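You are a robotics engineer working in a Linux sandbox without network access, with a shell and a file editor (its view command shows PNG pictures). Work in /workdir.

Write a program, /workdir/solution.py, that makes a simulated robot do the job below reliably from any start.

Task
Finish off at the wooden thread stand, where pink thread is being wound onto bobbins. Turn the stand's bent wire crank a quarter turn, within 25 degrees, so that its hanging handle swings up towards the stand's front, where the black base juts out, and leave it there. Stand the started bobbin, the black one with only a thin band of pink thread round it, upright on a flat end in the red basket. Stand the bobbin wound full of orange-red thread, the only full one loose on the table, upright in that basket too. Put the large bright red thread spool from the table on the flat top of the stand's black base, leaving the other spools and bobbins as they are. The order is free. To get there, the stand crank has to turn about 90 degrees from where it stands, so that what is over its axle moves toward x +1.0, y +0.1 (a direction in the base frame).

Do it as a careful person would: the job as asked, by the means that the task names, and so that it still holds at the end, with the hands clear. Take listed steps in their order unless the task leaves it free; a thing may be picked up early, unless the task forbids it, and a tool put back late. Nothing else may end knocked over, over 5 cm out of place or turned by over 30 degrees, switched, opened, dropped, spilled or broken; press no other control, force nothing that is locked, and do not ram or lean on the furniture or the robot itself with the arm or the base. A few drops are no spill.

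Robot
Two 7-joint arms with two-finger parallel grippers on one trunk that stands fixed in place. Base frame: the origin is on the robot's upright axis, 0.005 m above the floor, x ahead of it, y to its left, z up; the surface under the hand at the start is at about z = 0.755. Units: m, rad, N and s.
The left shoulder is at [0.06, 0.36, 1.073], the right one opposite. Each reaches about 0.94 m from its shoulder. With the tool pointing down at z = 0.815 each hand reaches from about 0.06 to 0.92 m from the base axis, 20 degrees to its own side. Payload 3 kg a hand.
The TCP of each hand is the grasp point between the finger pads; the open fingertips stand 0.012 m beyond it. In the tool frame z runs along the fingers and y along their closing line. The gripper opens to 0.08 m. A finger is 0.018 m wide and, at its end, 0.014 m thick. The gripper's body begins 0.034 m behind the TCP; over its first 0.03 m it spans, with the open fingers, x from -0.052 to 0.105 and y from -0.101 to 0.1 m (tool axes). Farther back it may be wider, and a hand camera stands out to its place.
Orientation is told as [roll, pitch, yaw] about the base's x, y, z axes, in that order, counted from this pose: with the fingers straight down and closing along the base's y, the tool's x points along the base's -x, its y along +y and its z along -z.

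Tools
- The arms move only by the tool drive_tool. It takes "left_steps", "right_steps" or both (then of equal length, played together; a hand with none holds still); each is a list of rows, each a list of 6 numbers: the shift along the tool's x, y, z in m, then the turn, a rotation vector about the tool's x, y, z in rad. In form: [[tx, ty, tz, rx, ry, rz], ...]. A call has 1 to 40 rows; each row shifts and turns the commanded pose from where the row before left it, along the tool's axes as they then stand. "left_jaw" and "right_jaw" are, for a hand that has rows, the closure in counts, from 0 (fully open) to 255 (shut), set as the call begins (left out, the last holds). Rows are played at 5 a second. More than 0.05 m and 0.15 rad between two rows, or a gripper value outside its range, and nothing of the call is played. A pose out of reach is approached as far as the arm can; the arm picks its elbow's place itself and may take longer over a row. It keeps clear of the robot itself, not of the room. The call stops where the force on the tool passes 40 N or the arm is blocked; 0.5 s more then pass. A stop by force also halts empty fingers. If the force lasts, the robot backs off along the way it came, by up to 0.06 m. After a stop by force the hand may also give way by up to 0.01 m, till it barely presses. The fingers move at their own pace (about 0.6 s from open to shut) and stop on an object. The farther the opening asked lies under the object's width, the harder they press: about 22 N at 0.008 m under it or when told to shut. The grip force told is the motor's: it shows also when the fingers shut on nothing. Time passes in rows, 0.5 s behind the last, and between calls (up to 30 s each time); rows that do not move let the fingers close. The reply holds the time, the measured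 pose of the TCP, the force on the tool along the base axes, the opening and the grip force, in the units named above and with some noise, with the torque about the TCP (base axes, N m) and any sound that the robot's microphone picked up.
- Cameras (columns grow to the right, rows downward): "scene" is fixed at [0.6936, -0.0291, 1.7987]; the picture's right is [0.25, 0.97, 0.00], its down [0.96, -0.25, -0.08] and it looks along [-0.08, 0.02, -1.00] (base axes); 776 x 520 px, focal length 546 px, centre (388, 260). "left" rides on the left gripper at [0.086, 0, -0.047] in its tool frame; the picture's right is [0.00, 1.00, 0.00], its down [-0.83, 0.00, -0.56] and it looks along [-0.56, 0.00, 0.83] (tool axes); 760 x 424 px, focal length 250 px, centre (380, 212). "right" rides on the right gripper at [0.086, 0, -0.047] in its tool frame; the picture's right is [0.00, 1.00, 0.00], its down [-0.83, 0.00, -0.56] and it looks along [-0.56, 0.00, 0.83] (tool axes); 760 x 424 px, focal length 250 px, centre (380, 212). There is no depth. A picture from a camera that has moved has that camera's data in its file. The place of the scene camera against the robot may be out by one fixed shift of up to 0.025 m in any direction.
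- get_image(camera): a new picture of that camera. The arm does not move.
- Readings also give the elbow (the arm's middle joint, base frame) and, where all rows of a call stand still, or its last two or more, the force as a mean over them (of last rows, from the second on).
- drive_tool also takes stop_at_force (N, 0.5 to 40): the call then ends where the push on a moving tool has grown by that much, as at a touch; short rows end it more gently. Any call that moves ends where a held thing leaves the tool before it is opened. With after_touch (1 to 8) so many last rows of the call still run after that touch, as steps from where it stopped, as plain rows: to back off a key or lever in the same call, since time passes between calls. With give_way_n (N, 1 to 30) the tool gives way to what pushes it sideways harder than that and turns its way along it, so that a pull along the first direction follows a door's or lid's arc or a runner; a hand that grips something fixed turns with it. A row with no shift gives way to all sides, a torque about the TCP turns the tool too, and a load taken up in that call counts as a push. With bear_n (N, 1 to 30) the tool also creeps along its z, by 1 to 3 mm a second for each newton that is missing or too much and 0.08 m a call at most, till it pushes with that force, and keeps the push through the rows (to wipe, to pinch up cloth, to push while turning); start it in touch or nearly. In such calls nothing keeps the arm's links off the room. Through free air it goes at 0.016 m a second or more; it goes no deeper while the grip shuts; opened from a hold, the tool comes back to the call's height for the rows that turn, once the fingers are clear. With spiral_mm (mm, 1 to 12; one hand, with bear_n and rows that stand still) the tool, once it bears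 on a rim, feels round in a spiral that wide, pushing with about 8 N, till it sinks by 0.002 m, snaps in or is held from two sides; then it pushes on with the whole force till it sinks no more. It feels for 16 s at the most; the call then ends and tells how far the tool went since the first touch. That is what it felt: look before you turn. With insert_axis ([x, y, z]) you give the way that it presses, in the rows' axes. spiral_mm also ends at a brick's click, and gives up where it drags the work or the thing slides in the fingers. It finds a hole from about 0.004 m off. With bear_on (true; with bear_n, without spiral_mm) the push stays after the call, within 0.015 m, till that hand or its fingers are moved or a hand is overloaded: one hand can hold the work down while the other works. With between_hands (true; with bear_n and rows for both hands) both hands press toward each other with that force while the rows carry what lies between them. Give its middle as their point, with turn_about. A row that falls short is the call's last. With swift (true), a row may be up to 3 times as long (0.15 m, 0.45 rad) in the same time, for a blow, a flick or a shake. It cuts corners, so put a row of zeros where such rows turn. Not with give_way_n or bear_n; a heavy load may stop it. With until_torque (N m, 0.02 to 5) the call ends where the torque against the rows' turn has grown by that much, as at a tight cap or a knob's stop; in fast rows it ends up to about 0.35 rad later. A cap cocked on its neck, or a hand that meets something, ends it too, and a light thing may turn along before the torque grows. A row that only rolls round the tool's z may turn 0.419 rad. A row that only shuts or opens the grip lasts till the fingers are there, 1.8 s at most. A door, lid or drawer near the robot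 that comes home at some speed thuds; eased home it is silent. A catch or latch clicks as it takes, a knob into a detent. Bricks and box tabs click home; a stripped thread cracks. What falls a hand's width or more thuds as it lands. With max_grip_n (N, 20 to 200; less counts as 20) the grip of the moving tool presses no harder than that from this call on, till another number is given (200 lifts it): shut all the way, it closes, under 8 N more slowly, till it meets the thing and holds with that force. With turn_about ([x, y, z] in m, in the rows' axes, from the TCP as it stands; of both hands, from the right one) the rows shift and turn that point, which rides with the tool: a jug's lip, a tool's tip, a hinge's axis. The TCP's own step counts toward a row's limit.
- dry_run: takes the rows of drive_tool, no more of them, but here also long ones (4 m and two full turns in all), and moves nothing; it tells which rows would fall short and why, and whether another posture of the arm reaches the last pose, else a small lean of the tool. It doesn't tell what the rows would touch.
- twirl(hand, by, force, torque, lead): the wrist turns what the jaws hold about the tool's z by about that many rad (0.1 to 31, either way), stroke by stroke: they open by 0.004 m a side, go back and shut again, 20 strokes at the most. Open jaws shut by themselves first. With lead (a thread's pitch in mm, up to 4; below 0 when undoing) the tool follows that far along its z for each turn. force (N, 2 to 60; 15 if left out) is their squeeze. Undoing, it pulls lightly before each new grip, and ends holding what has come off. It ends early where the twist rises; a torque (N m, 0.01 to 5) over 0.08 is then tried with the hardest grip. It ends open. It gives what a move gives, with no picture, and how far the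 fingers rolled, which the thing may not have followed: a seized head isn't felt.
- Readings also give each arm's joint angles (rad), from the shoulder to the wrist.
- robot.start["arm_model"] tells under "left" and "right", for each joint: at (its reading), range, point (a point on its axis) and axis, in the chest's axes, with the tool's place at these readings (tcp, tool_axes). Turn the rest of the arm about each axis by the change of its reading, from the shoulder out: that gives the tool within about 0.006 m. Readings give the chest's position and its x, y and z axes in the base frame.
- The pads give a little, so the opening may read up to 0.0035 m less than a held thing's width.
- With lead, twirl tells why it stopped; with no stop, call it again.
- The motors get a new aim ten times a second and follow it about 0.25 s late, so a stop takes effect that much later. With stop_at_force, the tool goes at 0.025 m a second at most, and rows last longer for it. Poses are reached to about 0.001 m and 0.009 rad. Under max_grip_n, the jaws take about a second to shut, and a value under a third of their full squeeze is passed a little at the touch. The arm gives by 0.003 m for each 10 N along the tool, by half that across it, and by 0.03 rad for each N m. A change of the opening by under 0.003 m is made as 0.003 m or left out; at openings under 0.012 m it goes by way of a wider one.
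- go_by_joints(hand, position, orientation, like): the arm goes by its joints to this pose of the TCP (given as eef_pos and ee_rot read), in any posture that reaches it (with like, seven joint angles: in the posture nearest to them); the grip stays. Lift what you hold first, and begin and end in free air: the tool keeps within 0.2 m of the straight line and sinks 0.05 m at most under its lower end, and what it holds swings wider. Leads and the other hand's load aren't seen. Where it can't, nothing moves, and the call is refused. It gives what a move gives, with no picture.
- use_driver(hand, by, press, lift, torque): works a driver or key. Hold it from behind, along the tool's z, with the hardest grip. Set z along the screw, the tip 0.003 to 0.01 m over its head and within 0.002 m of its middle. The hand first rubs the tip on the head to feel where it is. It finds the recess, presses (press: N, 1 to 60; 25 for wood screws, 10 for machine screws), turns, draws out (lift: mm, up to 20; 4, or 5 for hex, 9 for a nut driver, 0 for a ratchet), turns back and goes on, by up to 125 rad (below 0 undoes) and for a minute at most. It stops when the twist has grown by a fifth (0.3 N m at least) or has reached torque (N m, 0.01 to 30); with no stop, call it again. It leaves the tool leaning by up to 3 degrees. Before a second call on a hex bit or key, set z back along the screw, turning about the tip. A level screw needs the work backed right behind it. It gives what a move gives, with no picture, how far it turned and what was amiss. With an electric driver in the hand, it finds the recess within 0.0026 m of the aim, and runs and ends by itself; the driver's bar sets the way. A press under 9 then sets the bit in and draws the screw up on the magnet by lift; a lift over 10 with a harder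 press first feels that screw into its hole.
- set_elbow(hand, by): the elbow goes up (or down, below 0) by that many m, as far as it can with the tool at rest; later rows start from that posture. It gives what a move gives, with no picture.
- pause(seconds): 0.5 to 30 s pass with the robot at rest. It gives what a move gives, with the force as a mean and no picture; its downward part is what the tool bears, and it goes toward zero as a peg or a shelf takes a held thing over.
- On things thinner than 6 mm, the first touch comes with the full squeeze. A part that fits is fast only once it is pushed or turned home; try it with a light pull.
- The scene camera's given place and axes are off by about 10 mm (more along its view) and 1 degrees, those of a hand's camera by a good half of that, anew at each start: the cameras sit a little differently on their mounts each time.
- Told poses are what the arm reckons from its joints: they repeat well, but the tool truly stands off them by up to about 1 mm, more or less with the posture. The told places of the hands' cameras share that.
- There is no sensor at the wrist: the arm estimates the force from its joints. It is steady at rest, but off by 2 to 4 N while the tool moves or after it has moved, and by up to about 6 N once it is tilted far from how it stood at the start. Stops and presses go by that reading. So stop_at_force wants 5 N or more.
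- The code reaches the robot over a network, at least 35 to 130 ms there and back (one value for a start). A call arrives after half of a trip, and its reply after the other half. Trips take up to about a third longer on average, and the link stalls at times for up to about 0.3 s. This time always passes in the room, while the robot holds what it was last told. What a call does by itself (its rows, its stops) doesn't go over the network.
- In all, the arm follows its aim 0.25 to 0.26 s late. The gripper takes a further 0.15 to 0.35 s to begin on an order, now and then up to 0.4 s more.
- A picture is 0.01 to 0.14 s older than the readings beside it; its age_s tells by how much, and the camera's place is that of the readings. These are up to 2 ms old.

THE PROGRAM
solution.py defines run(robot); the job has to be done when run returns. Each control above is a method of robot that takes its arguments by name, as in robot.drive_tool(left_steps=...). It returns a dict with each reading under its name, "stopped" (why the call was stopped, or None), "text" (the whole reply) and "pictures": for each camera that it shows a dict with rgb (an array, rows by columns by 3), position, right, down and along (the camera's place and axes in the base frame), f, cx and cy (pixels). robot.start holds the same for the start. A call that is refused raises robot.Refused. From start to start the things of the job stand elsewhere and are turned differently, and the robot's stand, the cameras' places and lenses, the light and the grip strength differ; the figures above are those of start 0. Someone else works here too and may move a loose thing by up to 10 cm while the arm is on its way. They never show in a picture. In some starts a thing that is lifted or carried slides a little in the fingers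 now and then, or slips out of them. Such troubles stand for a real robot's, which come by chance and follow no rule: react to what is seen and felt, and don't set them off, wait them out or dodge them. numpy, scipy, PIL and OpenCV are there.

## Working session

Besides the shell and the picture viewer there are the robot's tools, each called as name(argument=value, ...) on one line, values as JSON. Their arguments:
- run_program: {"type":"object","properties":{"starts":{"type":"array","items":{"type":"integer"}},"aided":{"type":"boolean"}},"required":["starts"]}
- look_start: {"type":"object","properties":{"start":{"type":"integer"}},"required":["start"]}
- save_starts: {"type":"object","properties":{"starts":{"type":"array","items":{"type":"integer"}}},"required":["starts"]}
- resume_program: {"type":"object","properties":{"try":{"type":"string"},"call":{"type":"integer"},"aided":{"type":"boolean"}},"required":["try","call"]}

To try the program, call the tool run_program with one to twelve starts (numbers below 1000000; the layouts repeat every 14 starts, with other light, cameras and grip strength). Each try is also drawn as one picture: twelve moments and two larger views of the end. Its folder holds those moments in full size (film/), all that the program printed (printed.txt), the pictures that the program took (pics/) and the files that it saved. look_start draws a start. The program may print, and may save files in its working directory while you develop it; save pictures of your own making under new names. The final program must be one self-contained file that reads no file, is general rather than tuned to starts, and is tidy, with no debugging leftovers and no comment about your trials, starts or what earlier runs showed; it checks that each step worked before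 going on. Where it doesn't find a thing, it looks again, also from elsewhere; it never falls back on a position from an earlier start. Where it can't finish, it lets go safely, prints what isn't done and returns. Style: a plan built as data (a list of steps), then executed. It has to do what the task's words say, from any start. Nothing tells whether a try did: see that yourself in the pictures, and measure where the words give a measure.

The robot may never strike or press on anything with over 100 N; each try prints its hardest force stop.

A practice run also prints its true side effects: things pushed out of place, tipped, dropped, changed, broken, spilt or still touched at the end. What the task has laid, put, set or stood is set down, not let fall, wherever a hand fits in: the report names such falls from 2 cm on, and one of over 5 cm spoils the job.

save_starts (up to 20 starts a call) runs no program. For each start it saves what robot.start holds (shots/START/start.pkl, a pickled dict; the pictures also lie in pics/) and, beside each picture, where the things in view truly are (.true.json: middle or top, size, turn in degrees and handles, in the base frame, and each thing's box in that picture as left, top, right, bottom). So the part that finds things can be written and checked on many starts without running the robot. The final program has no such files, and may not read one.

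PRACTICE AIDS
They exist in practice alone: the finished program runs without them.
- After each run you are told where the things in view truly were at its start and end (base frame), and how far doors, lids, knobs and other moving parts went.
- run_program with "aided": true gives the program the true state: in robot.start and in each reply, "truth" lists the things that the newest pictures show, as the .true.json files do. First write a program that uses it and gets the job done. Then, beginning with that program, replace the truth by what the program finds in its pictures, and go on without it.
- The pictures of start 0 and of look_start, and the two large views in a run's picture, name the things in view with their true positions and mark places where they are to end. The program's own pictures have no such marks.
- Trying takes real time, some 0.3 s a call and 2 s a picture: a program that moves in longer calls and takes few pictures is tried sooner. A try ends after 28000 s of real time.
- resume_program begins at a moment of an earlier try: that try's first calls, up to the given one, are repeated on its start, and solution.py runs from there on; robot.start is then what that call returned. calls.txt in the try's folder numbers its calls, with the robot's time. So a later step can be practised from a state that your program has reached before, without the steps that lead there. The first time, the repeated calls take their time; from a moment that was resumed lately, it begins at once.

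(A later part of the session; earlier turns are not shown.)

View /workdir/dev/o.png

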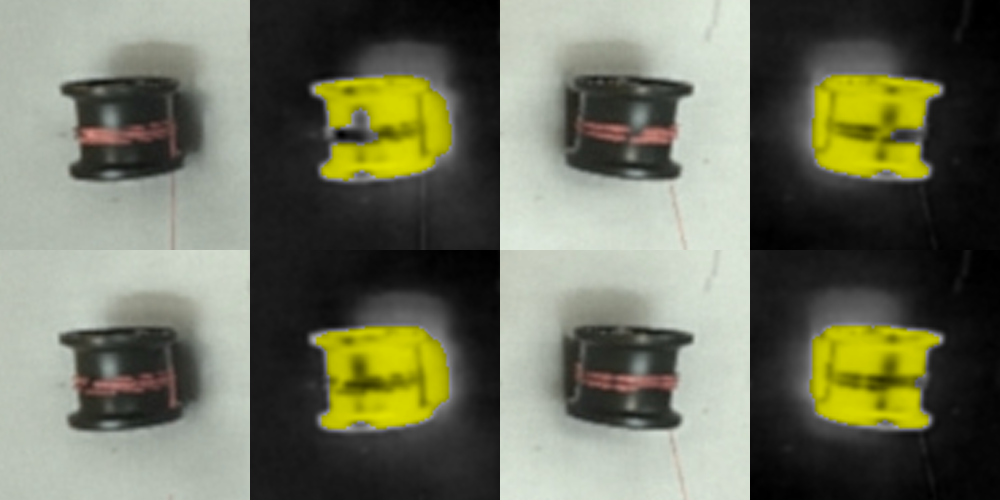

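```bash
cd /workdir && ls . dev src && cat dev/build.sh dev/dbg.sh && cat src/1_base.py src/2_view.py src/3_fit.py
```

```text
.:
dev
pics
runs
shots
solution.py
src
start0

dev:
aided1.py
ba0.py
build.sh
collect.py
crop.py
data.py
dbg.sh
debug_tail.py
elbow.py
emu.py
g003.py
j.py
kin.py
lib0.py
m003.pkl
m1.png
m2.png
mont.py
mounts.pkl
o.png
sol.py
t10.py
t11.py
t12.py
t2.py
t3.py
t4.py
t5.py
t6.py
t7.py
t8.py
t9.py
t_stand.py
t_things.py
truth.py

src:
1_base.py
2_view.py
3_fit.py
4_scene.py
5_things.py
6_room.py
7_arm.py
8_job.py
cd /workdir; cat src/[0-9]_*.py > dev/sol.py
sh /workdir/dev/build.sh; cat /workdir/dev/sol.py /workdir/dev/debug_tail.py > /workdir/solution.py; cd /workdir && python -c "import solution"; rm -rf /workdir/__pycache__
"""Finish off at the thread stand: two bobbins into the basket, the spool onto the base, the crank up.

Everything is measured with the hand cameras, whose mounts are calibrated from the first pictures.
Lengths are in metres and angles in degrees. An attitude is (roll, pitch, yaw) of the tool; a positive
pitch raises the hand's camera, a negative one points the fingers forward.
"""
import contextlib
import itertools
from dataclasses import dataclass, replace
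from functools import cached_property

import cv2
import numpy as np
from scipy import ndimage
from scipy.optimize import least_squares
from scipy.spatial.transform import Rotation

UP = np.array([0.0, 0.0, 1.0])
TOOL_DOWN = np.diag([-1.0, 1.0, -1.0])
CAMERA_IN_TOOL = np.array([0.086, 0.0, -0.047])
FULL_OPENING = 0.08
GRIP_FORCE = 22


class Trouble(Exception):
    """A step went wrong in a way that is worth another look and another try."""


class Slip(Trouble):
    """A held thing has left the fingers."""


# ---------------------------------------------------------------- geometry

def yawed(angle):
    c, s = np.cos(np.radians(angle)), np.sin(np.radians(angle))
    return np.array([[c, -s, 0.0], [s, c, 0.0], [0.0, 0.0, 1.0]])


def tool_axes(attitude):
    return Rotation.from_euler("xyz", attitude, degrees=True).as_matrix() @ TOOL_DOWN


def wrapped(angle, period=360.0):
    return (angle + period / 2) % period - period / 2


def unit(vectors):
    return vectors / np.maximum(np.linalg.norm(vectors, axis=-1, keepdims=True), 1e-12)


def grid(*axes):
    """All combinations of the given coordinates, one point per row."""
    return np.stack(np.meshgrid(*axes, indexing="ij"), axis=-1).reshape(-1, len(axes)).astype(float)


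def line(start, end, count):
    return np.linspace(np.asarray(start, float), np.asarray(end, float), count)


def box_distance(points, low, high):
    """Signed distance to a box, negative inside."""
    beyond = np.maximum(np.asarray(low) - points, points - np.asarray(high))
    return np.linalg.norm(np.maximum(beyond, 0), axis=-1) + np.minimum(beyond.max(axis=-1), 0)


def disc(radius):
    size = 2 * int(round(radius)) + 1
    return cv2.getStructuringElement(cv2.MORPH_ELLIPSE, (size, size))


def sample(image, pixels, outside=0.0):
    """Interpolated values of a one-channel image at (column, row) positions."""
    return ndimage.map_coordinates(image, [pixels[..., 1], pixels[..., 0]], order=1, cval=outside,
                                   output=np.float32)


def blobs(mask, least_area):
    """The connected parts of a mask as arrays of (column, row), the largest first."""
    count, labels, stats, _ = cv2.connectedComponentsWithStats(mask.astype(np.uint8))
    order = sorted(range(1, count), key=lambda k: -stats[k, cv2.CC_STAT_AREA])
    return [np.argwhere(labels == k)[:, ::-1].astype(float) for k in order
            if stats[k, cv2.CC_STAT_AREA] >= least_area]


# ---------------------------------------------------------------- pictures

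class View:
    """A picture with its camera. For a hand's camera, tool is (position, axes, opening)."""

    def __init__(self, picture, tool=None):
        self.rgb, self.tool = picture["rgb"], tool
        self.focal, self.centre = picture["f"], np.array([picture["cx"], picture["cy"]]) - 0.5
        self.told_position = np.array(picture["position"], float)
        told_axes = np.column_stack([picture["right"], picture["down"], picture["along"]])
        self.told_axes = Rotation.from_matrix(told_axes).as_matrix()
        self.mount(np.zeros(6))

    def mount(self, error):
        """Correct the camera by its mounting error: a turn and a shift in its own axes."""
        self.axes = self.told_axes @ Rotation.from_rotvec(error[:3]).as_matrix()
        self.position = self.told_position + self.told_axes @ error[3:]
        self.__dict__.pop("clear", None)

    def rays(self, pixels):
        flat = (np.asarray(pixels, float) - self.centre) / self.focal
        return unit(np.concatenate([flat, np.ones_like(flat[..., :1])], axis=-1) @ self.axes.T)

    def depth(self, points):
        return (points - self.position) @ self.axes[:, 2]

    def project(self, points):
        local = (points - self.position) @ self.axes
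        return local[..., :2] / np.maximum(local[..., 2:], 1e-3) * self.focal + self.centre

    def on_level(self, pixels, z):
        rays = self.rays(pixels)
        return self.position + rays * (z - self.position[2]) / np.minimum(rays[..., 2:], -1e-3)

    def sees(self, points):
        return sample(self.clear, self.project(points)) > 0.99

    def bulk_at(self, points):
        return sample(self.bulk, self.project(points)) * self.depth(points) / self.focal

    @cached_property
    def clear(self):
        """1 where the hand's own fingers are not in the way."""
        mask = np.ones(self.rgb.shape[:2], np.uint8)
        if self.tool is not None:
            position, axes, opening = self.tool
            for side, section in itertools.product((-1, 1), FINGER_SECTIONS):
                corners = (section + [0, opening / 2, 0]) * [1, side, 1] @ axes.T + position
                cv2.fillConvexPoly(mask, cv2.convexHull(self.project(corners).astype(np.int32)), 0)
        return cv2.erode(mask, disc(5))

    @cached_property
    def colour(self):
        """The picture scaled so that the pale table or wall is white, at 1."""
        smooth = cv2.GaussianBlur(self.rgb.astype(np.float32), (0, 0), 0.7)
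        some = smooth[::4, ::4].reshape(-1, 3)
        some = some[some.min(axis=1) > 0.62 * some.max(axis=1)]
        pale = some[some.sum(axis=1) >= np.percentile(some.sum(axis=1), 70)]
        return smooth / np.maximum(np.median(pale, axis=0), 1)

    @cached_property
    def brightness(self):
        return self.colour.mean(axis=2)

    @cached_property
    def darkness(self):
        """High on black things, low on the table and on red things."""
        return 1 - self.colour[..., 0]

    @cached_property
    def red_excess(self):
        """High on red things, low on grey, brown and yellow ones."""
        red, green, blue = np.moveaxis(self.colour, 2, 0)
        return red - np.maximum(green, blue) - np.maximum(green - blue, 0)

    @cached_property
    def redness(self):
        """The red excess whatever the shade."""
        return self.red_excess / (self.colour[..., 0] + 0.08)

    @cached_property
    def tint(self):
        """How far from grey a pixel is."""
        return np.ptp(self.colour, axis=2) / (self.colour.max(axis=2) + 0.08)

    @cached_property
    def bulk(self):
        """How many pixels deep each one lies within something that is not the bare table."""
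        ground = cv2.dilate(cv2.blur(self.brightness, (5, 5)), np.ones((61, 61), np.uint8))
        solid = (self.brightness < np.clip(0.45 * ground, 0.25, 0.45)) | (self.tint > 0.4)
        solid = cv2.morphologyEx(solid.astype(np.uint8), cv2.MORPH_CLOSE, disc(2))
        _, gaps, stats, _ = cv2.connectedComponentsWithStats(1 - solid, connectivity=4)
        solid = cv2.morphologyEx(solid | (stats[gaps, cv2.CC_STAT_AREA] < 1500), cv2.MORPH_OPEN, disc(2))
        return cv2.distanceTransform(solid, cv2.DIST_L2, 5)

    @cached_property
    def wiry(self):
        """How much each pixel looks like a thin dark line on a pale ground."""
        shade = self.colour.max(axis=2)
        ground = cv2.morphologyEx(shade, cv2.MORPH_CLOSE, disc(7))
        contrast = np.minimum((ground - shade) / (ground + 0.1), 0.45) / 0.45
        return cv2.GaussianBlur(contrast * self.clear, (0, 0), 1.8)


FINGER_SECTIONS = [
    grid((-0.010, 0.010), (-0.001, 0.016), (0.012, -0.006)),
    np.vstack([grid((-0.010, 0.010), (0.004, 0.016), (-0.004,)), grid((-0.012, 0.012), (0.012, 0.027), (-0.024,))]),
    grid((-0.012, 0.012), (0.0, 0.027), (-0.024, -0.04)),
]


def epipolar_misses(first, second, pixels_a, pixels_b):
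    """By how many pixels the rays of matched points miss each other."""
    rays_a, rays_b = first.rays(pixels_a), second.rays(pixels_b)
    across_a = np.cross(second.position - first.position, rays_a)
    across_b = np.cross(second.position - first.position, rays_b)
    size = np.sqrt((across_a ** 2).sum(axis=1) + (across_b ** 2).sum(axis=1))
    return (across_a * rays_b).sum(axis=1) / size * first.focal


def calibrate(views):
    """The mounting error of a hand's camera that makes the rays of matched features meet."""
    sift, features, pairs = cv2.SIFT_create(2500, contrastThreshold=0.02, enable_precise_upscale=True), [], []
    for view in views:
        grey = (np.sqrt(np.clip(view.rgb.mean(axis=2) / np.percentile(view.rgb, 98), 0, 1)) * 255).astype(np.uint8)
        points, codes = sift.detectAndCompute(grey, cv2.erode(view.clear, disc(12)))
        features.append((np.array([point.pt for point in points]), np.sqrt(codes / codes.sum(axis=1)[:, None])))
    for (a, (pixels_a, codes_a)), (b, (pixels_b, codes_b)) in itertools.combinations(zip(views, features), 2):
        if np.linalg.norm(a.position - b.position) < 0.03:
            continue
        matches = np.array([(best.queryIdx, best.trainIdx)
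                            for best, second in cv2.BFMatcher().knnMatch(codes_a, codes_b, k=2)
                            if best.distance < 0.75 * second.distance], int).reshape(-1, 2)
        matched_a, matched_b = pixels_a[matches[:, 0]], pixels_b[matches[:, 1]]
        near = np.abs(epipolar_misses(a, b, matched_a, matched_b)) < 12
        pairs.append((a, b, matched_a[near], matched_b[near]))

    def misses(error):
        for view in views:
            view.mount(error)
        return np.concatenate([epipolar_misses(*pair) for pair in pairs] + [error / 0.03])

    error = np.zeros(6)
    for tolerance in (3.0, 1.0, 0.4):
        error = least_squares(misses, error, loss="cauchy", f_scale=tolerance, x_scale=0.01).x
    if np.count_nonzero(np.abs(misses(error)) < 1) < 120:
        raise Trouble("too few features to calibrate the camera")
    return error


# ---------------------------------------------------------------- fitting shapes to pictures

PROBE_STEP = 0.25
CLEAR_EDGE = 0.05


def hull_segments(pixels):
    corners = cv2.convexHull(pixels.astype(np.float32), returnPoints=False)[:, 0]
    return np.column_stack([corners, np.roll(corners, -1)])


def falling_edge(feature):
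    """Scores places along outward lines by how steeply the named image feature falls there."""
    return lambda view, pixels: -np.gradient(sample(getattr(view, feature), pixels), axis=1) / PROBE_STEP


def dark_line(view, pixels):
    return sample(view.wiry, pixels) * CLEAR_EDGE / 0.6


def match_edges(view, points, segments_of, score, reach):
    """For marks spread along a model's drawing: their recipe, their normal, the nearest edge and its strength."""
    pixels = view.project(points)
    segments = segments_of(pixels)
    spans = pixels[segments[:, 1]] - pixels[segments[:, 0]]
    lengths = np.linalg.norm(spans, axis=1) + 1e-9
    places = np.linspace(0, lengths.sum(), int(np.clip(lengths.sum() / 3, 12, 160)), endpoint=False)
    which = np.searchsorted(np.cumsum(lengths), places, side="right")
    share = 1 - (np.cumsum(lengths)[which] - places) / lengths[which]
    corners = np.eye(len(points))
    recipe = corners[segments[which, 0]] * (1 - share[:, None]) + corners[segments[which, 1]] * share[:, None]
    marks = recipe @ points
    seen = view.sees(marks) & (view.depth(marks) > 0.04)
    recipe, marks, normals = recipe[seen], marks[seen], unit(spans[which][seen])[:, ::-1] * [1, -1]
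    width = np.clip(reach * view.focal / max(view.depth(points).mean(), 0.04), 2.0, 30.0)
    offsets = np.arange(-width, width + PROBE_STEP / 2, PROBE_STEP)
    probes = view.project(marks)[:, None] + offsets[:, None] * normals[:, None]
    scores = score(view, probes) * (sample(view.clear, probes) > 0.99)
    best = np.argmax(scores * np.exp(-0.7 * (offsets / width) ** 2), axis=1)
    rows = np.arange(len(best))
    return recipe, normals, probes[rows, best], np.clip(scores[rows, best] / CLEAR_EDGE, 0, 1)


def fit_shape(views, shape, segments_of, score, start, spread, reaches):
    """Adjust a shape's parameters till its drawing lies on the pictures' edges.

    Returns the parameters and, for each view, the share of the drawing that the picture bears out.
    """
    start, spread = np.array(start, float), np.array(spread, float)
    parameters = start

    def gaps(values, matches):
        points = shape(values)
        return [((view.project(recipe @ points) - found) * normals).sum(axis=1)
                for view, (recipe, normals, found, _) in zip(views, matches)]

    def misses(values, matches, softness):
        gap = np.concatenate(gaps(values, matches))
        strength = np.concatenate([match[3] for match in matches])
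        return np.concatenate([strength * gap / np.hypot(1, gap / softness), (values - start) / spread])

    for reach in reaches:
        matches = [match_edges(view, shape(parameters), segments_of, score, reach) for view in views]
        parameters = least_squares(misses, parameters, x_scale=spread, max_nfev=12,
                                   args=(matches, max(reach * 300, 0.7))).x
    support = [np.sum(match[3] * (np.abs(gap) < 1.2)) / len(gap) if len(gap) >= 10 else np.nan
               for gap, match in zip(gaps(parameters, matches), matches)]
    return parameters, np.array(support)


def typical(support):
    """The support in the better half of the views that show the shape at all."""
    shown = np.sort(support[~np.isnan(support)])
    return shown[len(shown) // 2:].mean() if len(shown) else 0.0
```

```bash
cd /workdir && cat src/4_scene.py src/5_things.py src/6_room.py
```

```text
# ---------------------------------------------------------------- the basket

@dataclass
class Frame:
    """Level axes whose x points away from the robot."""
    origin: np.ndarray
    yaw: float

    def world(self, local):
        return self.origin + np.asarray(local, float) @ yawed(self.yaw).T

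    def local(self, points):
        return (points - self.origin) @ yawed(self.yaw)


def rounded_rectangle(half_length, half_width, radius, z):
    angles = np.radians(np.repeat([0, 90, 180, 270], 5) + np.tile(np.linspace(0, 90, 5), 4))
    signs = np.repeat([[1, 1], [-1, 1], [-1, -1], [1, -1]], 5, axis=0)
    flat = signs * [half_length - radius, half_width - radius] + radius * np.column_stack([np.cos(angles), np.sin(angles)])
    return np.column_stack([flat, np.full(len(flat), z)])


@dataclass
class Basket(Frame):
    """The origin is on the table under the basket's middle; the shape is given at scale 1."""
    scale: float

    OUTLINE = np.vstack([rounded_rectangle(0.158, 0.128, 0.025, 0.080),
                         rounded_rectangle(0.158, 0.128, 0.025, 0.069),
                         rounded_rectangle(0.133, 0.103, 0.015, 0.0)])

    @property
    def floor(self):
        return self.origin[2] + 0.004

    def beyond_rim(self, points):
        """Level distance outside the rim's outer edge, negative within it."""
        corner = np.array([0.133, 0.103]) * self.scale
        return box_distance(self.local(points)[..., :2], -corner, corner) - 0.025 * self.scale

    def distance(self, points):
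        local, outside = self.local(points) / self.scale, self.beyond_rim(points)
        wall = np.interp(local[..., 2], (0, 0.08), (0.028, 0.013)) * self.scale
        top = np.where(np.abs(local[..., 1]) < 0.06, 0.088, 0.080)
        return np.maximum(np.maximum(outside, -outside - wall), (local[..., 2] - top) * self.scale)

    def refitted(self, views, reaches, firmness=1.0):
        """The best fit near this one and its support. Firmness holds on to the known size and height."""
        def shape(values):
            return Frame(values[:3], values[3]).world(self.OUTLINE * values[4])

        values, support = fit_shape(views, shape, hull_segments, falling_edge("red_excess"),
                                    [*self.origin, self.yaw, self.scale],
                                    [0.02, 0.02, 0.01 / firmness, 10, 0.03 / firmness], reaches)
        return Basket(values[:3], values[3], values[4]), typical(support)


def find_basket(views, table, known=None):
    """Starts from where it was and from each view's largest red patch; keeps the fit that is borne out best."""
    guesses = [replace(known, origin=known.world(shift)) for shift in grid((0, -0.05, 0.05), (0, -0.05, 0.05), [0])
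               ] if known else []
    for view in views:
        patches = blobs(cv2.morphologyEx((view.redness > 0.45).astype(np.uint8), cv2.MORPH_CLOSE, disc(3)), 3000)
        if patches:
            spots = view.on_level(cv2.convexHull(patches[0].astype(np.float32))[:, 0], table + 0.075)
            middle, sides, angle = cv2.minAreaRect(spots[:, :2].astype(np.float32))
            if 0.2 < min(sides) and max(sides) < 0.4:
                yaw = wrapped(angle + 90 * (sides[1] > sides[0]), 180)
                guesses.append(Basket(np.array([*middle, table]), yaw, known.scale if known else 0.96))
    fits = [guess.refitted(views, (0.03, 0.015, 0.006, 0.003), firmness=50 if known else 1) for guess in guesses]
    basket, support = max(fits, key=lambda fit: fit[1], default=(None, 0))
    if support < 0.7:
        raise Trouble("the basket is not in sight")
    return basket


# ---------------------------------------------------------------- the stand

@dataclass
class Stand(Frame):
    """The origin is the middle of the axle. The swing is the crank's angle from hanging, towards the front."""
    swing: float

    AXLE_HEIGHT = 0.214
    BASE_TOP = -0.136
    ELBOW = np.array([0.0, -0.193, 0.0])
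    # Corners of the wire as (distance from the axle, place along it), and the stretches between them that show.
    WIRE = np.array([(0, 0.080), (0, 0.050), (0, -0.055), (0, -0.085), (0, -0.125), (0, -0.186), (0.007, -0.193),
                     (0.078, -0.193), (0.085, -0.186), (0.085, -0.169), (0.082, -0.164), (0.068, -0.154)])
    STRETCHES = np.array([(0, 1), (2, 3), (4, 5), (6, 7), (8, 9), (10, 11)])

    # Corners of the base, the spools piled at its back, both posts, the axle and the wall behind.
    SOLIDS = [((-0.13, -0.088, -0.3), (0.06, 0.088, BASE_TOP)), ((-0.01, -0.088, -0.3), (0.06, 0.088, -0.06)),
              ((-0.018, -0.113, -0.3), (0.018, -0.092, 0.014)), ((-0.018, 0.09, -0.3), (0.018, 0.11, 0.031)),
              ((-0.012, -0.196, -0.012), (0.012, 0.11, 0.012)), ((0.06, -1, -1), (1, 1, 1))]

    @property
    def base_top(self):
        return self.origin[2] + self.BASE_TOP

    def distance(self, points):
        crank = self.local(self.wire()[6:])
        solids = self.SOLIDS + [(crank.min(axis=0) - 0.003, crank.max(axis=0) + 0.003)]
        local = self.local(points)
        return np.min([box_distance(local, *corners) for corners in solids], axis=0)

    def on_crank(self, radius, along=ELBOW[1], swing=None):
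        angle = np.radians(self.swing if swing is None else swing)
        return self.world(np.stack(np.broadcast_arrays(-radius * np.sin(angle), along, -radius * np.cos(angle)), axis=-1))

    def wire(self):
        return self.on_crank(*self.WIRE.T)

    @classmethod
    def from_elbow(cls, elbow, yaw, swing):
        return cls(elbow - yawed(yaw) @ cls.ELBOW, yaw, swing)

    def swung(self, views, least, most):
        """The same stand with the swing at which the views show the crank's arm best, and how well they do."""
        swings = np.arange(least, most, 2.0)[:, None]
        arm = self.on_crank(np.linspace(0.02, 0.08, 7), swing=swings)
        handle = self.on_crank(0.085, np.array([-0.18, -0.17]), swings)
        merits = agreed(views, "wiry", np.concatenate([arm, handle], axis=1)).mean(axis=1)
        return replace(self, swing=swings[merits.argmax(), 0]), merits.max()

    def refitted(self, views, reaches, firmness=1.0):
        def placed(values):
            return Stand.from_elbow(values[:3], *values[3:])

        values, support = fit_shape(views, lambda values: placed(values).wire(), lambda _: self.STRETCHES, dark_line,
                                    [*self.world(self.ELBOW), self.yaw, self.swing],
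                                    [*np.array([0.01, 0.01, 0.01, 5]) / firmness, 20], reaches)
        return placed(values), typical(support)


def agreed(views, feature, points):
    """The mean of an image feature over the views of each point; less where fewer than three show it."""
    seen = np.array([view.sees(points) for view in views])
    values = np.array([sample(getattr(view, feature), view.project(points)) for view in views])
    return (values * seen).sum(axis=0) / np.maximum(seen.sum(axis=0), min(3, len(views)))


def find_stand(views, basket):
    """Looks around the basket for the crank's bent wire, with the pink supply spool on its axle."""
    elbows = basket.world(grid(np.arange(-0.1, 0.35, 0.003), np.arange(-0.3, 0.4, 0.003),
                               Stand.AXLE_HEIGHT + np.array([-0.006, -0.003, 0, 0.003, 0.006])))
    elbows = elbows[np.argsort(-agreed(views, "wiry", elbows))[:3000]]
    yaws = np.arange(-24, 25, 1.5)
    bare, wound = np.array([0.01, 0.025, 0.04, 0.055, 0.115, 0.13]), np.array([0.17, 0.19, 0.21])
    axles = np.array([agreed(views, "wiry", elbows[:, None] + bare[:, None] * yawed(yaw)[:, 1]).mean(axis=1)
                      + agreed(views, "redness", elbows[:, None] + wound[:, None] * yawed(yaw)[:, 1]).min(axis=1)
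                      for yaw in yaws])
    guesses = []
    for k in np.argsort(-axles.max(axis=0))[:150]:
        stand, merit = Stand.from_elbow(elbows[k], yaws[axles[:, k].argmax()], 0).swung(views, -45, 60)
        guesses.append((axles[:, k].max() + merit, stand))
    guesses.sort(key=lambda guess: -guess[0])
    stand, support = max((guess.refitted(views, (0.008, 0.004, 0.002)) for _, guess in guesses[:3]),
                         key=lambda fit: fit[1])
    if support < 0.6:
        raise Trouble("the crank is not in sight")
    return stand


# ---------------------------------------------------------------- the loose things

WOUND_BOBBIN, STARTED_BOBBIN, LARGE_SPOOL = "wound bobbin", "started bobbin", "large spool"


@dataclass(frozen=True)
class Form:
    """A body of revolution, as (place along the axis, radius) for one half of it."""
    profile: tuple
    feature: str
    waisted: bool


BOBBIN = Form(((0.0148, 0.0165), (0.0125, 0.0165)), "darkness", True)
SPOOL = Form(((0.029, 0.005), (0.0255, 0.0155), (0.021, 0.0196)), "red_excess", False)
RING = np.exp(2j * np.pi * np.arange(32) / 32)


@dataclass
class Thing:
    """A bobbin or spool. The heading is the direction of its axis if it lies, None if it stands."""
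    form: Form
    centre: np.ndarray
    heading: float | None
    scale: float = 0.95
    support: float = 0.0

    @property
    def radius(self):
        return self.scale * max(radius for _, radius in self.form.profile)

    @property
    def length(self):
        return self.scale * 2 * self.form.profile[0][0]

    @property
    def height(self):
        return self.length if self.heading is None else 2 * self.radius

    @property
    def ground(self):
        return self.centre[2] - self.height / 2

    @property
    def axes(self):
        """Two directions across it and the one along it."""
        return np.eye(3) if self.heading is None else yawed(self.heading)[:, [1, 2, 0]]

    def ring(self, along, radius):
        local = np.column_stack([RING.real * radius, RING.imag * radius, np.full(len(RING), along)])
        return self.centre + self.scale * local @ self.axes.T

    def outline(self):
        return np.vstack([self.ring(end * along, radius) for end in (1, -1) for along, radius in self.form.profile])

    def segments(self, pixels):
        segments = hull_segments(pixels)
        ends = segments // (len(pixels) // 2)
        return segments[ends[:, 0] == ends[:, 1]] if self.form.waisted else segments

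    def refitted(self, views, ground, reaches=(0.008, 0.004, 0.002), rise=0.001):
        """The best fit near this one of a thing that rests at about the height ground."""
        def placed(values):
            thing = Thing(self.form, values[:3].copy(), None if self.heading is None else values[3], values[4])
            thing.centre[2] += thing.height / 2
            return thing

        values, support = fit_shape(views, lambda values: placed(values).outline(), self.segments,
                                    falling_edge(self.form.feature),
                                    [*self.centre[:2], ground, self.heading or 0.0, self.scale],
                                    [0.02, 0.02, rise, 45, 0.04], reaches)
        return replace(placed(values), support=typical(support))

    def band(self, views):
        """The redness of the reddest ring around a bobbin's waist, None if the flanges hide it in every view."""
        waist, seen = np.array([self.ring(along, 0.012) for along in np.linspace(-0.006, 0.004, 6)]), []
        local = (waist - self.centre) @ self.axes
        for view in views:
            to_eye = unit(view.position - waist) @ self.axes
            climb = (self.length / 2 - local[..., 2] * np.sign(to_eye[..., 2])) / (np.abs(to_eye[..., 2]) + 1e-3)
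            past_flange = np.linalg.norm((local + climb[..., None] * to_eye)[..., :2], axis=-1) > self.radius + 0.002
            facing = (unit(local[..., :2]) * unit(to_eye[..., :2])).sum(axis=-1) > 0.6
            shown = past_flange & facing & view.sees(waist)
            if shown[3].sum() >= 4 and view.bulk_at(self.centre[None])[0] < 0.03:
                redness = sample(view.redness, view.project(waist))
                seen.append(max(ring[part].mean() for ring, part in zip(redness, shown) if part.sum() >= 4))
        return np.median(seen) if seen else None


def lumps(views, table, low, high):
    """Places between two corners on the table where most views agree on something of a bobbin's bulk."""
    xs, ys = np.arange(low[0], high[0], 0.003), np.arange(low[1], high[1], 0.003)
    points = grid(xs, ys, [table + 0.016])
    bulks = np.sort([np.where(view.sees(points), view.bulk_at(points), np.inf) for view in views], axis=0)
    bulk = bulks[(np.isfinite(bulks).sum(axis=0) * 0.4).astype(int), np.arange(len(points))]
    bulk = ndimage.gaussian_filter(np.where(np.isfinite(bulk), bulk, 0).reshape(len(xs), len(ys)), 1.0)
    peaks = (bulk == ndimage.maximum_filter(bulk, 9)) & (bulk > 0.007) & (bulk < 0.027)
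    return points[peaks.ravel()]


def recognise(views, place, ground):
    """The bobbin or spool, standing or lying, that explains a lump best."""
    views = sorted((view for view in views if view.sees(place[None])[0]),
                   key=lambda view: np.linalg.norm(view.position - place))[:4]
    around = place + grid([-0.005, 0, 0.005], [-0.005, 0, 0.005], [ground + 0.026 - place[2]])
    red = np.mean([sample(view.redness, view.project(around)) > 0.4 for view in views])
    fits = []
    for form in (SPOOL, BOBBIN) if red > 0.5 else (BOBBIN,):
        for heading in (None, 0, 45, 90, 135):
            fits.append(Thing(form, place, heading).refitted(views, ground))
            if fits[-1].support > 0.85:
                return fits[-1]
    return max(fits, key=lambda thing: thing.support)


def name_of(thing, views):
    """Which of the job's things this is, if any. Bobbins differ in the colour of their waist."""
    if thing.support < 0.75 or not 0.85 < thing.scale < 1.1:
        return None
    if thing.form is SPOOL:
        return LARGE_SPOOL
    band = thing.band(views)
    if band is None or band < 0.09:
        return None
    return WOUND_BOBBIN if band > 0.39 else STARTED_BOBBIN


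# ---------------------------------------------------------------- free room

CELL = 0.002
TICKS = np.arange(-0.2, 0.2, CELL)


def cells(frame, z):
    """The points of a square map around a frame's origin, at the height z."""
    return frame.world(grid(TICKS, TICKS, [z - frame.origin[2]])).reshape(len(TICKS), len(TICKS), 3)


def seen_from_above(views, feature, frame, z, blur):
    return ndimage.gaussian_filter(agreed(views, feature, cells(frame, z)), blur / CELL)


def without_specks(mask, radius):
    return cv2.morphologyEx(mask.astype(np.uint8), cv2.MORPH_OPEN, disc(radius / CELL)) > 0


@dataclass
class Clutter:
    """A map of the cells that low things take up, and how high those reach."""
    frame: Frame
    taken: np.ndarray
    top: float

    @cached_property
    def gaps(self):
        return (ndimage.distance_transform_edt(~self.taken) - 0.5) * CELL

    def gap(self, points):
        """Level distance to the nearest thing."""
        return sample(self.gaps, (self.frame.local(points)[..., 1::-1] - TICKS[0]) / CELL, outside=0.05)

    def distance(self, points):
        return np.maximum(self.gap(points), points[..., 2] - self.top)

    def without(self, thing, margin):
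        offsets = (cells(self.frame, thing.centre[2]) - thing.centre) @ thing.axes
        own = ((np.linalg.norm(offsets[..., :2], axis=-1) < thing.radius + margin)
               & (np.abs(offsets[..., 2]) < thing.length / 2 + margin))
        return replace(self, taken=self.taken & ~own)


def table_clutter(views, place, table):
    """Every cell counts as taken unless some view looks past it at the bare table."""
    frame = Frame(np.array([*place[:2], table]), 0.0)
    points = cells(frame, table + 0.012)
    bare = np.any([view.sees(points) & (view.bulk_at(points) == 0) for view in views], axis=0)
    return Clutter(frame, without_specks(~bare, 0.002), table + 0.04)


def basket_clutter(views, basket):
    """The floor is a pale, reddish lattice; the tops of the bobbins on it are neutral."""
    lidded = seen_from_above(views, "red_excess", basket, basket.floor + 0.028, 0.003) < 0.045
    lattice = ((seen_from_above(views, "brightness", basket, basket.floor, 0.002) > 0.42)
               & (seen_from_above(views, "red_excess", basket, basket.floor, 0.003) > 0.045))
    inside = basket.beyond_rim(cells(basket, basket.floor)) < -0.02
    taken = without_specks(lidded & ~lattice & inside, 0.005).astype(np.uint8)
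    return Clutter(basket, cv2.morphologyEx(taken, cv2.MORPH_CLOSE, disc(0.01 / CELL)) > 0, basket.floor + 0.032)


def base_clutter(views, stand):
    """The base is black; the small spools on it are bright or coloured in every view, unlike its glints."""
    level = stand.base_top + 0.009
    on_top = box_distance(stand.local(cells(stand, level))[..., :2], (-0.125, -0.088), (0, 0.085)) < 0
    taken = on_top.copy()
    for view in views:
        brightness, tint = (seen_from_above([view], feature, stand, level, 0.001) for feature in ("brightness", "tint"))
        taken &= ((brightness > 1.6 * np.median(brightness[on_top])) | (tint > 0.2)
                  | ~view.sees(cells(stand, level)))
    return Clutter(stand, without_specks(taken, 0.004), stand.base_top + 0.02)


def hand_points(opening):
    """Points on the skin of a hand and its wrist, in the tool's axes."""
    finger = np.vstack([grid((-0.009, 0.009), (0, 0.014), (0.012, -0.004)), grid((-0.011, 0.011), [0.024], [-0.024])])
    finger[:, 1] += opening / 2
    wrist = [np.column_stack([RING[::4].real * radius, RING[::4].imag * radius, np.full(8, z)])
             for radius, z in ((0.045, -0.108), (0.05, -0.15), (0.055, -0.2))]
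    return np.vstack([finger, finger * [1, -1, 1],
                      grid((-0.018, 0.018), np.linspace(-0.083, 0.083, 15), [-0.034]),
                      grid((-0.019, 0.019), np.linspace(-0.1, 0.1, 15), [-0.046]),
                      grid((-0.026, 0.026), np.linspace(-0.1, 0.1, 7), (-0.075, -0.104)),
                      grid((0.069, 0.081, 0.093, 0.104), (-0.013, 0.013), (-0.05, -0.081)),
                      grid((0.035, 0.052), (-0.013, 0.013), [-0.08]),
                      grid((-0.052, -0.04, -0.03), (-0.016, 0.016), (-0.042, -0.077)), *wrist])
```

```bash
cd /workdir && cat src/7_arm.py
```

```text
# ---------------------------------------------------------------- the arms

@dataclass(frozen=True)
class Pose:
    position: np.ndarray
    attitude: tuple

    @classmethod
    def of_camera(cls, position, attitude):
        return cls(position - tool_axes(attitude) @ CAMERA_IN_TOOL, attitude)

    @cached_property
    def axes(self):
        return tool_axes(self.attitude)

    def shifted(self, shift):
        return Pose(self.position + shift, self.attitude)

    def raised(self, by):
        return self.shifted(by * UP)

    def backed(self, by):
        return self.shifted(-by * self.axes[:, 2])

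    def world(self, points):
        return self.position + points @ self.axes.T


class Linkage:
    """An arm's joints, to foresee the posture that rows lead to: the arm turns its joints as little as it can."""
    # How far the elbow may swing out beyond the shoulder, since a wall may stand close by.
    OVERHANG = 0.045

    def __init__(self, model, outward):
        self.model, self.outward = {key: np.array(value) for key, value in model.items()}, outward

    def posed(self, joints):
        """The TCP, the tool's axes, and each joint's point and axis."""
        turn, shift, points, axes = np.eye(3), np.zeros(3), [], []
        for point, axis, angle in zip(self.model["point"], unit(self.model["axis"]), joints - self.model["at"]):
            points.append(turn @ point + shift)
            axes.append(turn @ axis)
            own = cv2.Rodrigues(axes[-1] * angle)[0]
            turn, shift = own @ turn, own @ (shift - points[-1]) + points[-1]
        return turn @ self.model["tcp"] + shift, turn @ self.model["tool_axes"].T, np.array(points), np.array(axes)

    def follows(self, joints, rows):
        """Whether the rows keep every joint off its stops and the elbow in."""
        aim, aim_axes, _, _ = self.posed(joints)
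        for half_row in np.repeat(rows, 2, axis=0) / 2:
            aim, aim_axes = aim + aim_axes @ half_row[:3], aim_axes @ cv2.Rodrigues(half_row[3:])[0]
            tcp, tool, points, axes = self.posed(joints)
            lag = np.concatenate([aim - tcp, cv2.Rodrigues(aim_axes @ tool.T)[0][:, 0]])
            joints = joints + np.linalg.pinv(np.hstack([np.cross(axes, tcp - points), axes]).T) @ lag
            at_stop = np.any((joints[:, None] - self.model["range"]) * [1, -1] < 0.02)
            if at_stop or (self.outward * (points[:5, 1] - points[0, 1])).max() > self.OVERHANG:
                return False
        return True


class Arm:
    # A pose in free air, and the joint angles that reach it with the elbow straight up.
    NEUTRAL_POSE = (0.60, -0.18, 1.08, 0, 0, 0)
    NEUTRAL_JOINTS = [0.32, 0.06, 0.0, 1.97, 0.0, 1.11, 0.32]

    def __init__(self, robot, side):
        self.robot, self.side = robot, side
        self.outward = 1 if side == "left" else -1
        self.shoulder = np.array([0.06, 0.36 * self.outward, 1.073])
        self.linkage = Linkage(robot.start["arm_model"][side], self.outward)
        self.mount_error = None
        self.held_width = None
        self.read(robot.start)

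    def read(self, reply):
        roll, pitch, yaw = np.degrees(reply[f"{self.side}_ee_rot"])
        self.pose = Pose(np.array(reply[f"{self.side}_eef_pos"]), (roll, pitch, self.unwound(yaw)))
        self.opening = reply[f"{self.side}_width"]
        self.joints = np.array(reply[f"{self.side}_joint angles"])

    def unwound(self, yaw):
        """The same direction, counted from the middle of the wrist's range."""
        middle = -50 * self.outward
        return middle + wrapped(yaw - middle)

    def usable_yaws(self, yaws):
        """Those that the wrist can turn to, the straightest first."""
        return sorted((yaw for yaw in map(self.unwound, yaws) if abs(yaw + 50 * self.outward) < 150), key=abs)

    def mirrored(self, right_pose):
        x, y, z, roll, pitch, yaw = right_pose
        return Pose(np.array([x, -y * self.outward, z]), (-roll * self.outward, pitch, -yaw * self.outward))

    def rows(self, poses, stride, swing):
        """Rows through the poses, none longer than stride nor turning by more than swing."""
        rows, last = [], self.pose
        for pose in poses:
            count = 1 + int(max(np.linalg.norm(pose.position - last.position) / stride,
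                                np.abs(np.subtract(pose.attitude, last.attitude)).sum() / swing))
            for step in map(Pose, line(last.position, pose.position, count + 1)[1:],
                            line(last.attitude, pose.attitude, count + 1)[1:]):
                turn = Rotation.from_matrix(last.axes.T @ step.axes).as_rotvec()
                rows.append([*((step.position - last.position) @ last.axes).tolist(), *turn.tolist()])
                last = step
        return rows

    @property
    def twisted(self):
        return abs(self.joints[2]) > 0.3

    def moves_easily(self, *poses):
        return self.linkage.follows(self.joints, self.rows(poses, 0.04, 8))

    def reaches(self, *poses):
        return self.moves_easily(*poses) and f"{self.side} hand would fall short" not in self.robot.dry_run(
            **{f"{self.side}_steps": self.rows(poses, 0.3, 45)})

    def drive(self, rows, **options):
        """Plays the rows and tells whether something stopped them. Losing a held thing is trouble."""
        for first in range(0, len(rows), 40):
            reply = self.robot.drive_tool(**{f"{self.side}_steps": rows[first:first + 40]}, **options)
            self.read(reply)
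            if self.held_width and (self.opening < 0.6 * self.held_width or "left the tool" in str(reply["stopped"])):
                self.held_width = None
                raise Slip("it slipped out of the fingers")
            if reply["stopped"]:
                return True
        return False

    def move(self, *poses, stride=0.04, leeway=0.006, **options):
        stopped = self.drive(self.rows(poses, stride, 8), **options)
        if stopped or np.linalg.norm(self.pose.position - poses[-1].position) > leeway:
            raise Trouble(f"the {self.side} arm was held up")

    def feel(self, pose, stride, force, sure_within=0.0):
        """Moves till the pose or a touch. Short of the last stretch, a touch has to be felt twice to count."""
        for _ in range(6):
            before = self.pose.position
            touched = self.drive(self.rows([pose], stride, 8), stop_at_force=force)
            if (not touched or np.linalg.norm(self.pose.position - before) < 0.003
                    or np.linalg.norm(self.pose.position - pose.position) < sure_within):
                return

    def go_neutral(self):
        """Brings back the elbow, which creeps sideways in the course of many moves."""
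        position = self.mirrored(self.NEUTRAL_POSE).position.tolist()
        self.read(self.robot.go_by_joints(hand=self.side, position=position, orientation=[0.0, 0.0, 0.0],
                                          like=self.NEUTRAL_JOINTS))

    def open_to(self, opening):
        self.held_width = None
        counts = int(round(255 * np.clip(1 - opening / FULL_OPENING, 0, 1)))
        if abs(self.opening - opening) > 0.002:
            self.drive([[0.0] * 6], **{f"{self.side}_jaw": counts})

    def close_on(self, width, tolerance):
        self.drive([[0.0] * 6], **{f"{self.side}_jaw": 255}, max_grip_n=GRIP_FORCE)
        if abs(self.opening - width) > tolerance:
            self.open_to(width + 0.016)
            raise Trouble("the fingers did not close on it")
        self.held_width = self.opening

    def look(self):
        picture = self.robot.get_image(camera=self.side)["pictures"][self.side]
        view = View(picture, (self.pose.position, self.pose.axes, self.opening))
        if self.mount_error is not None:
            view.mount(self.mount_error)
        return view
```

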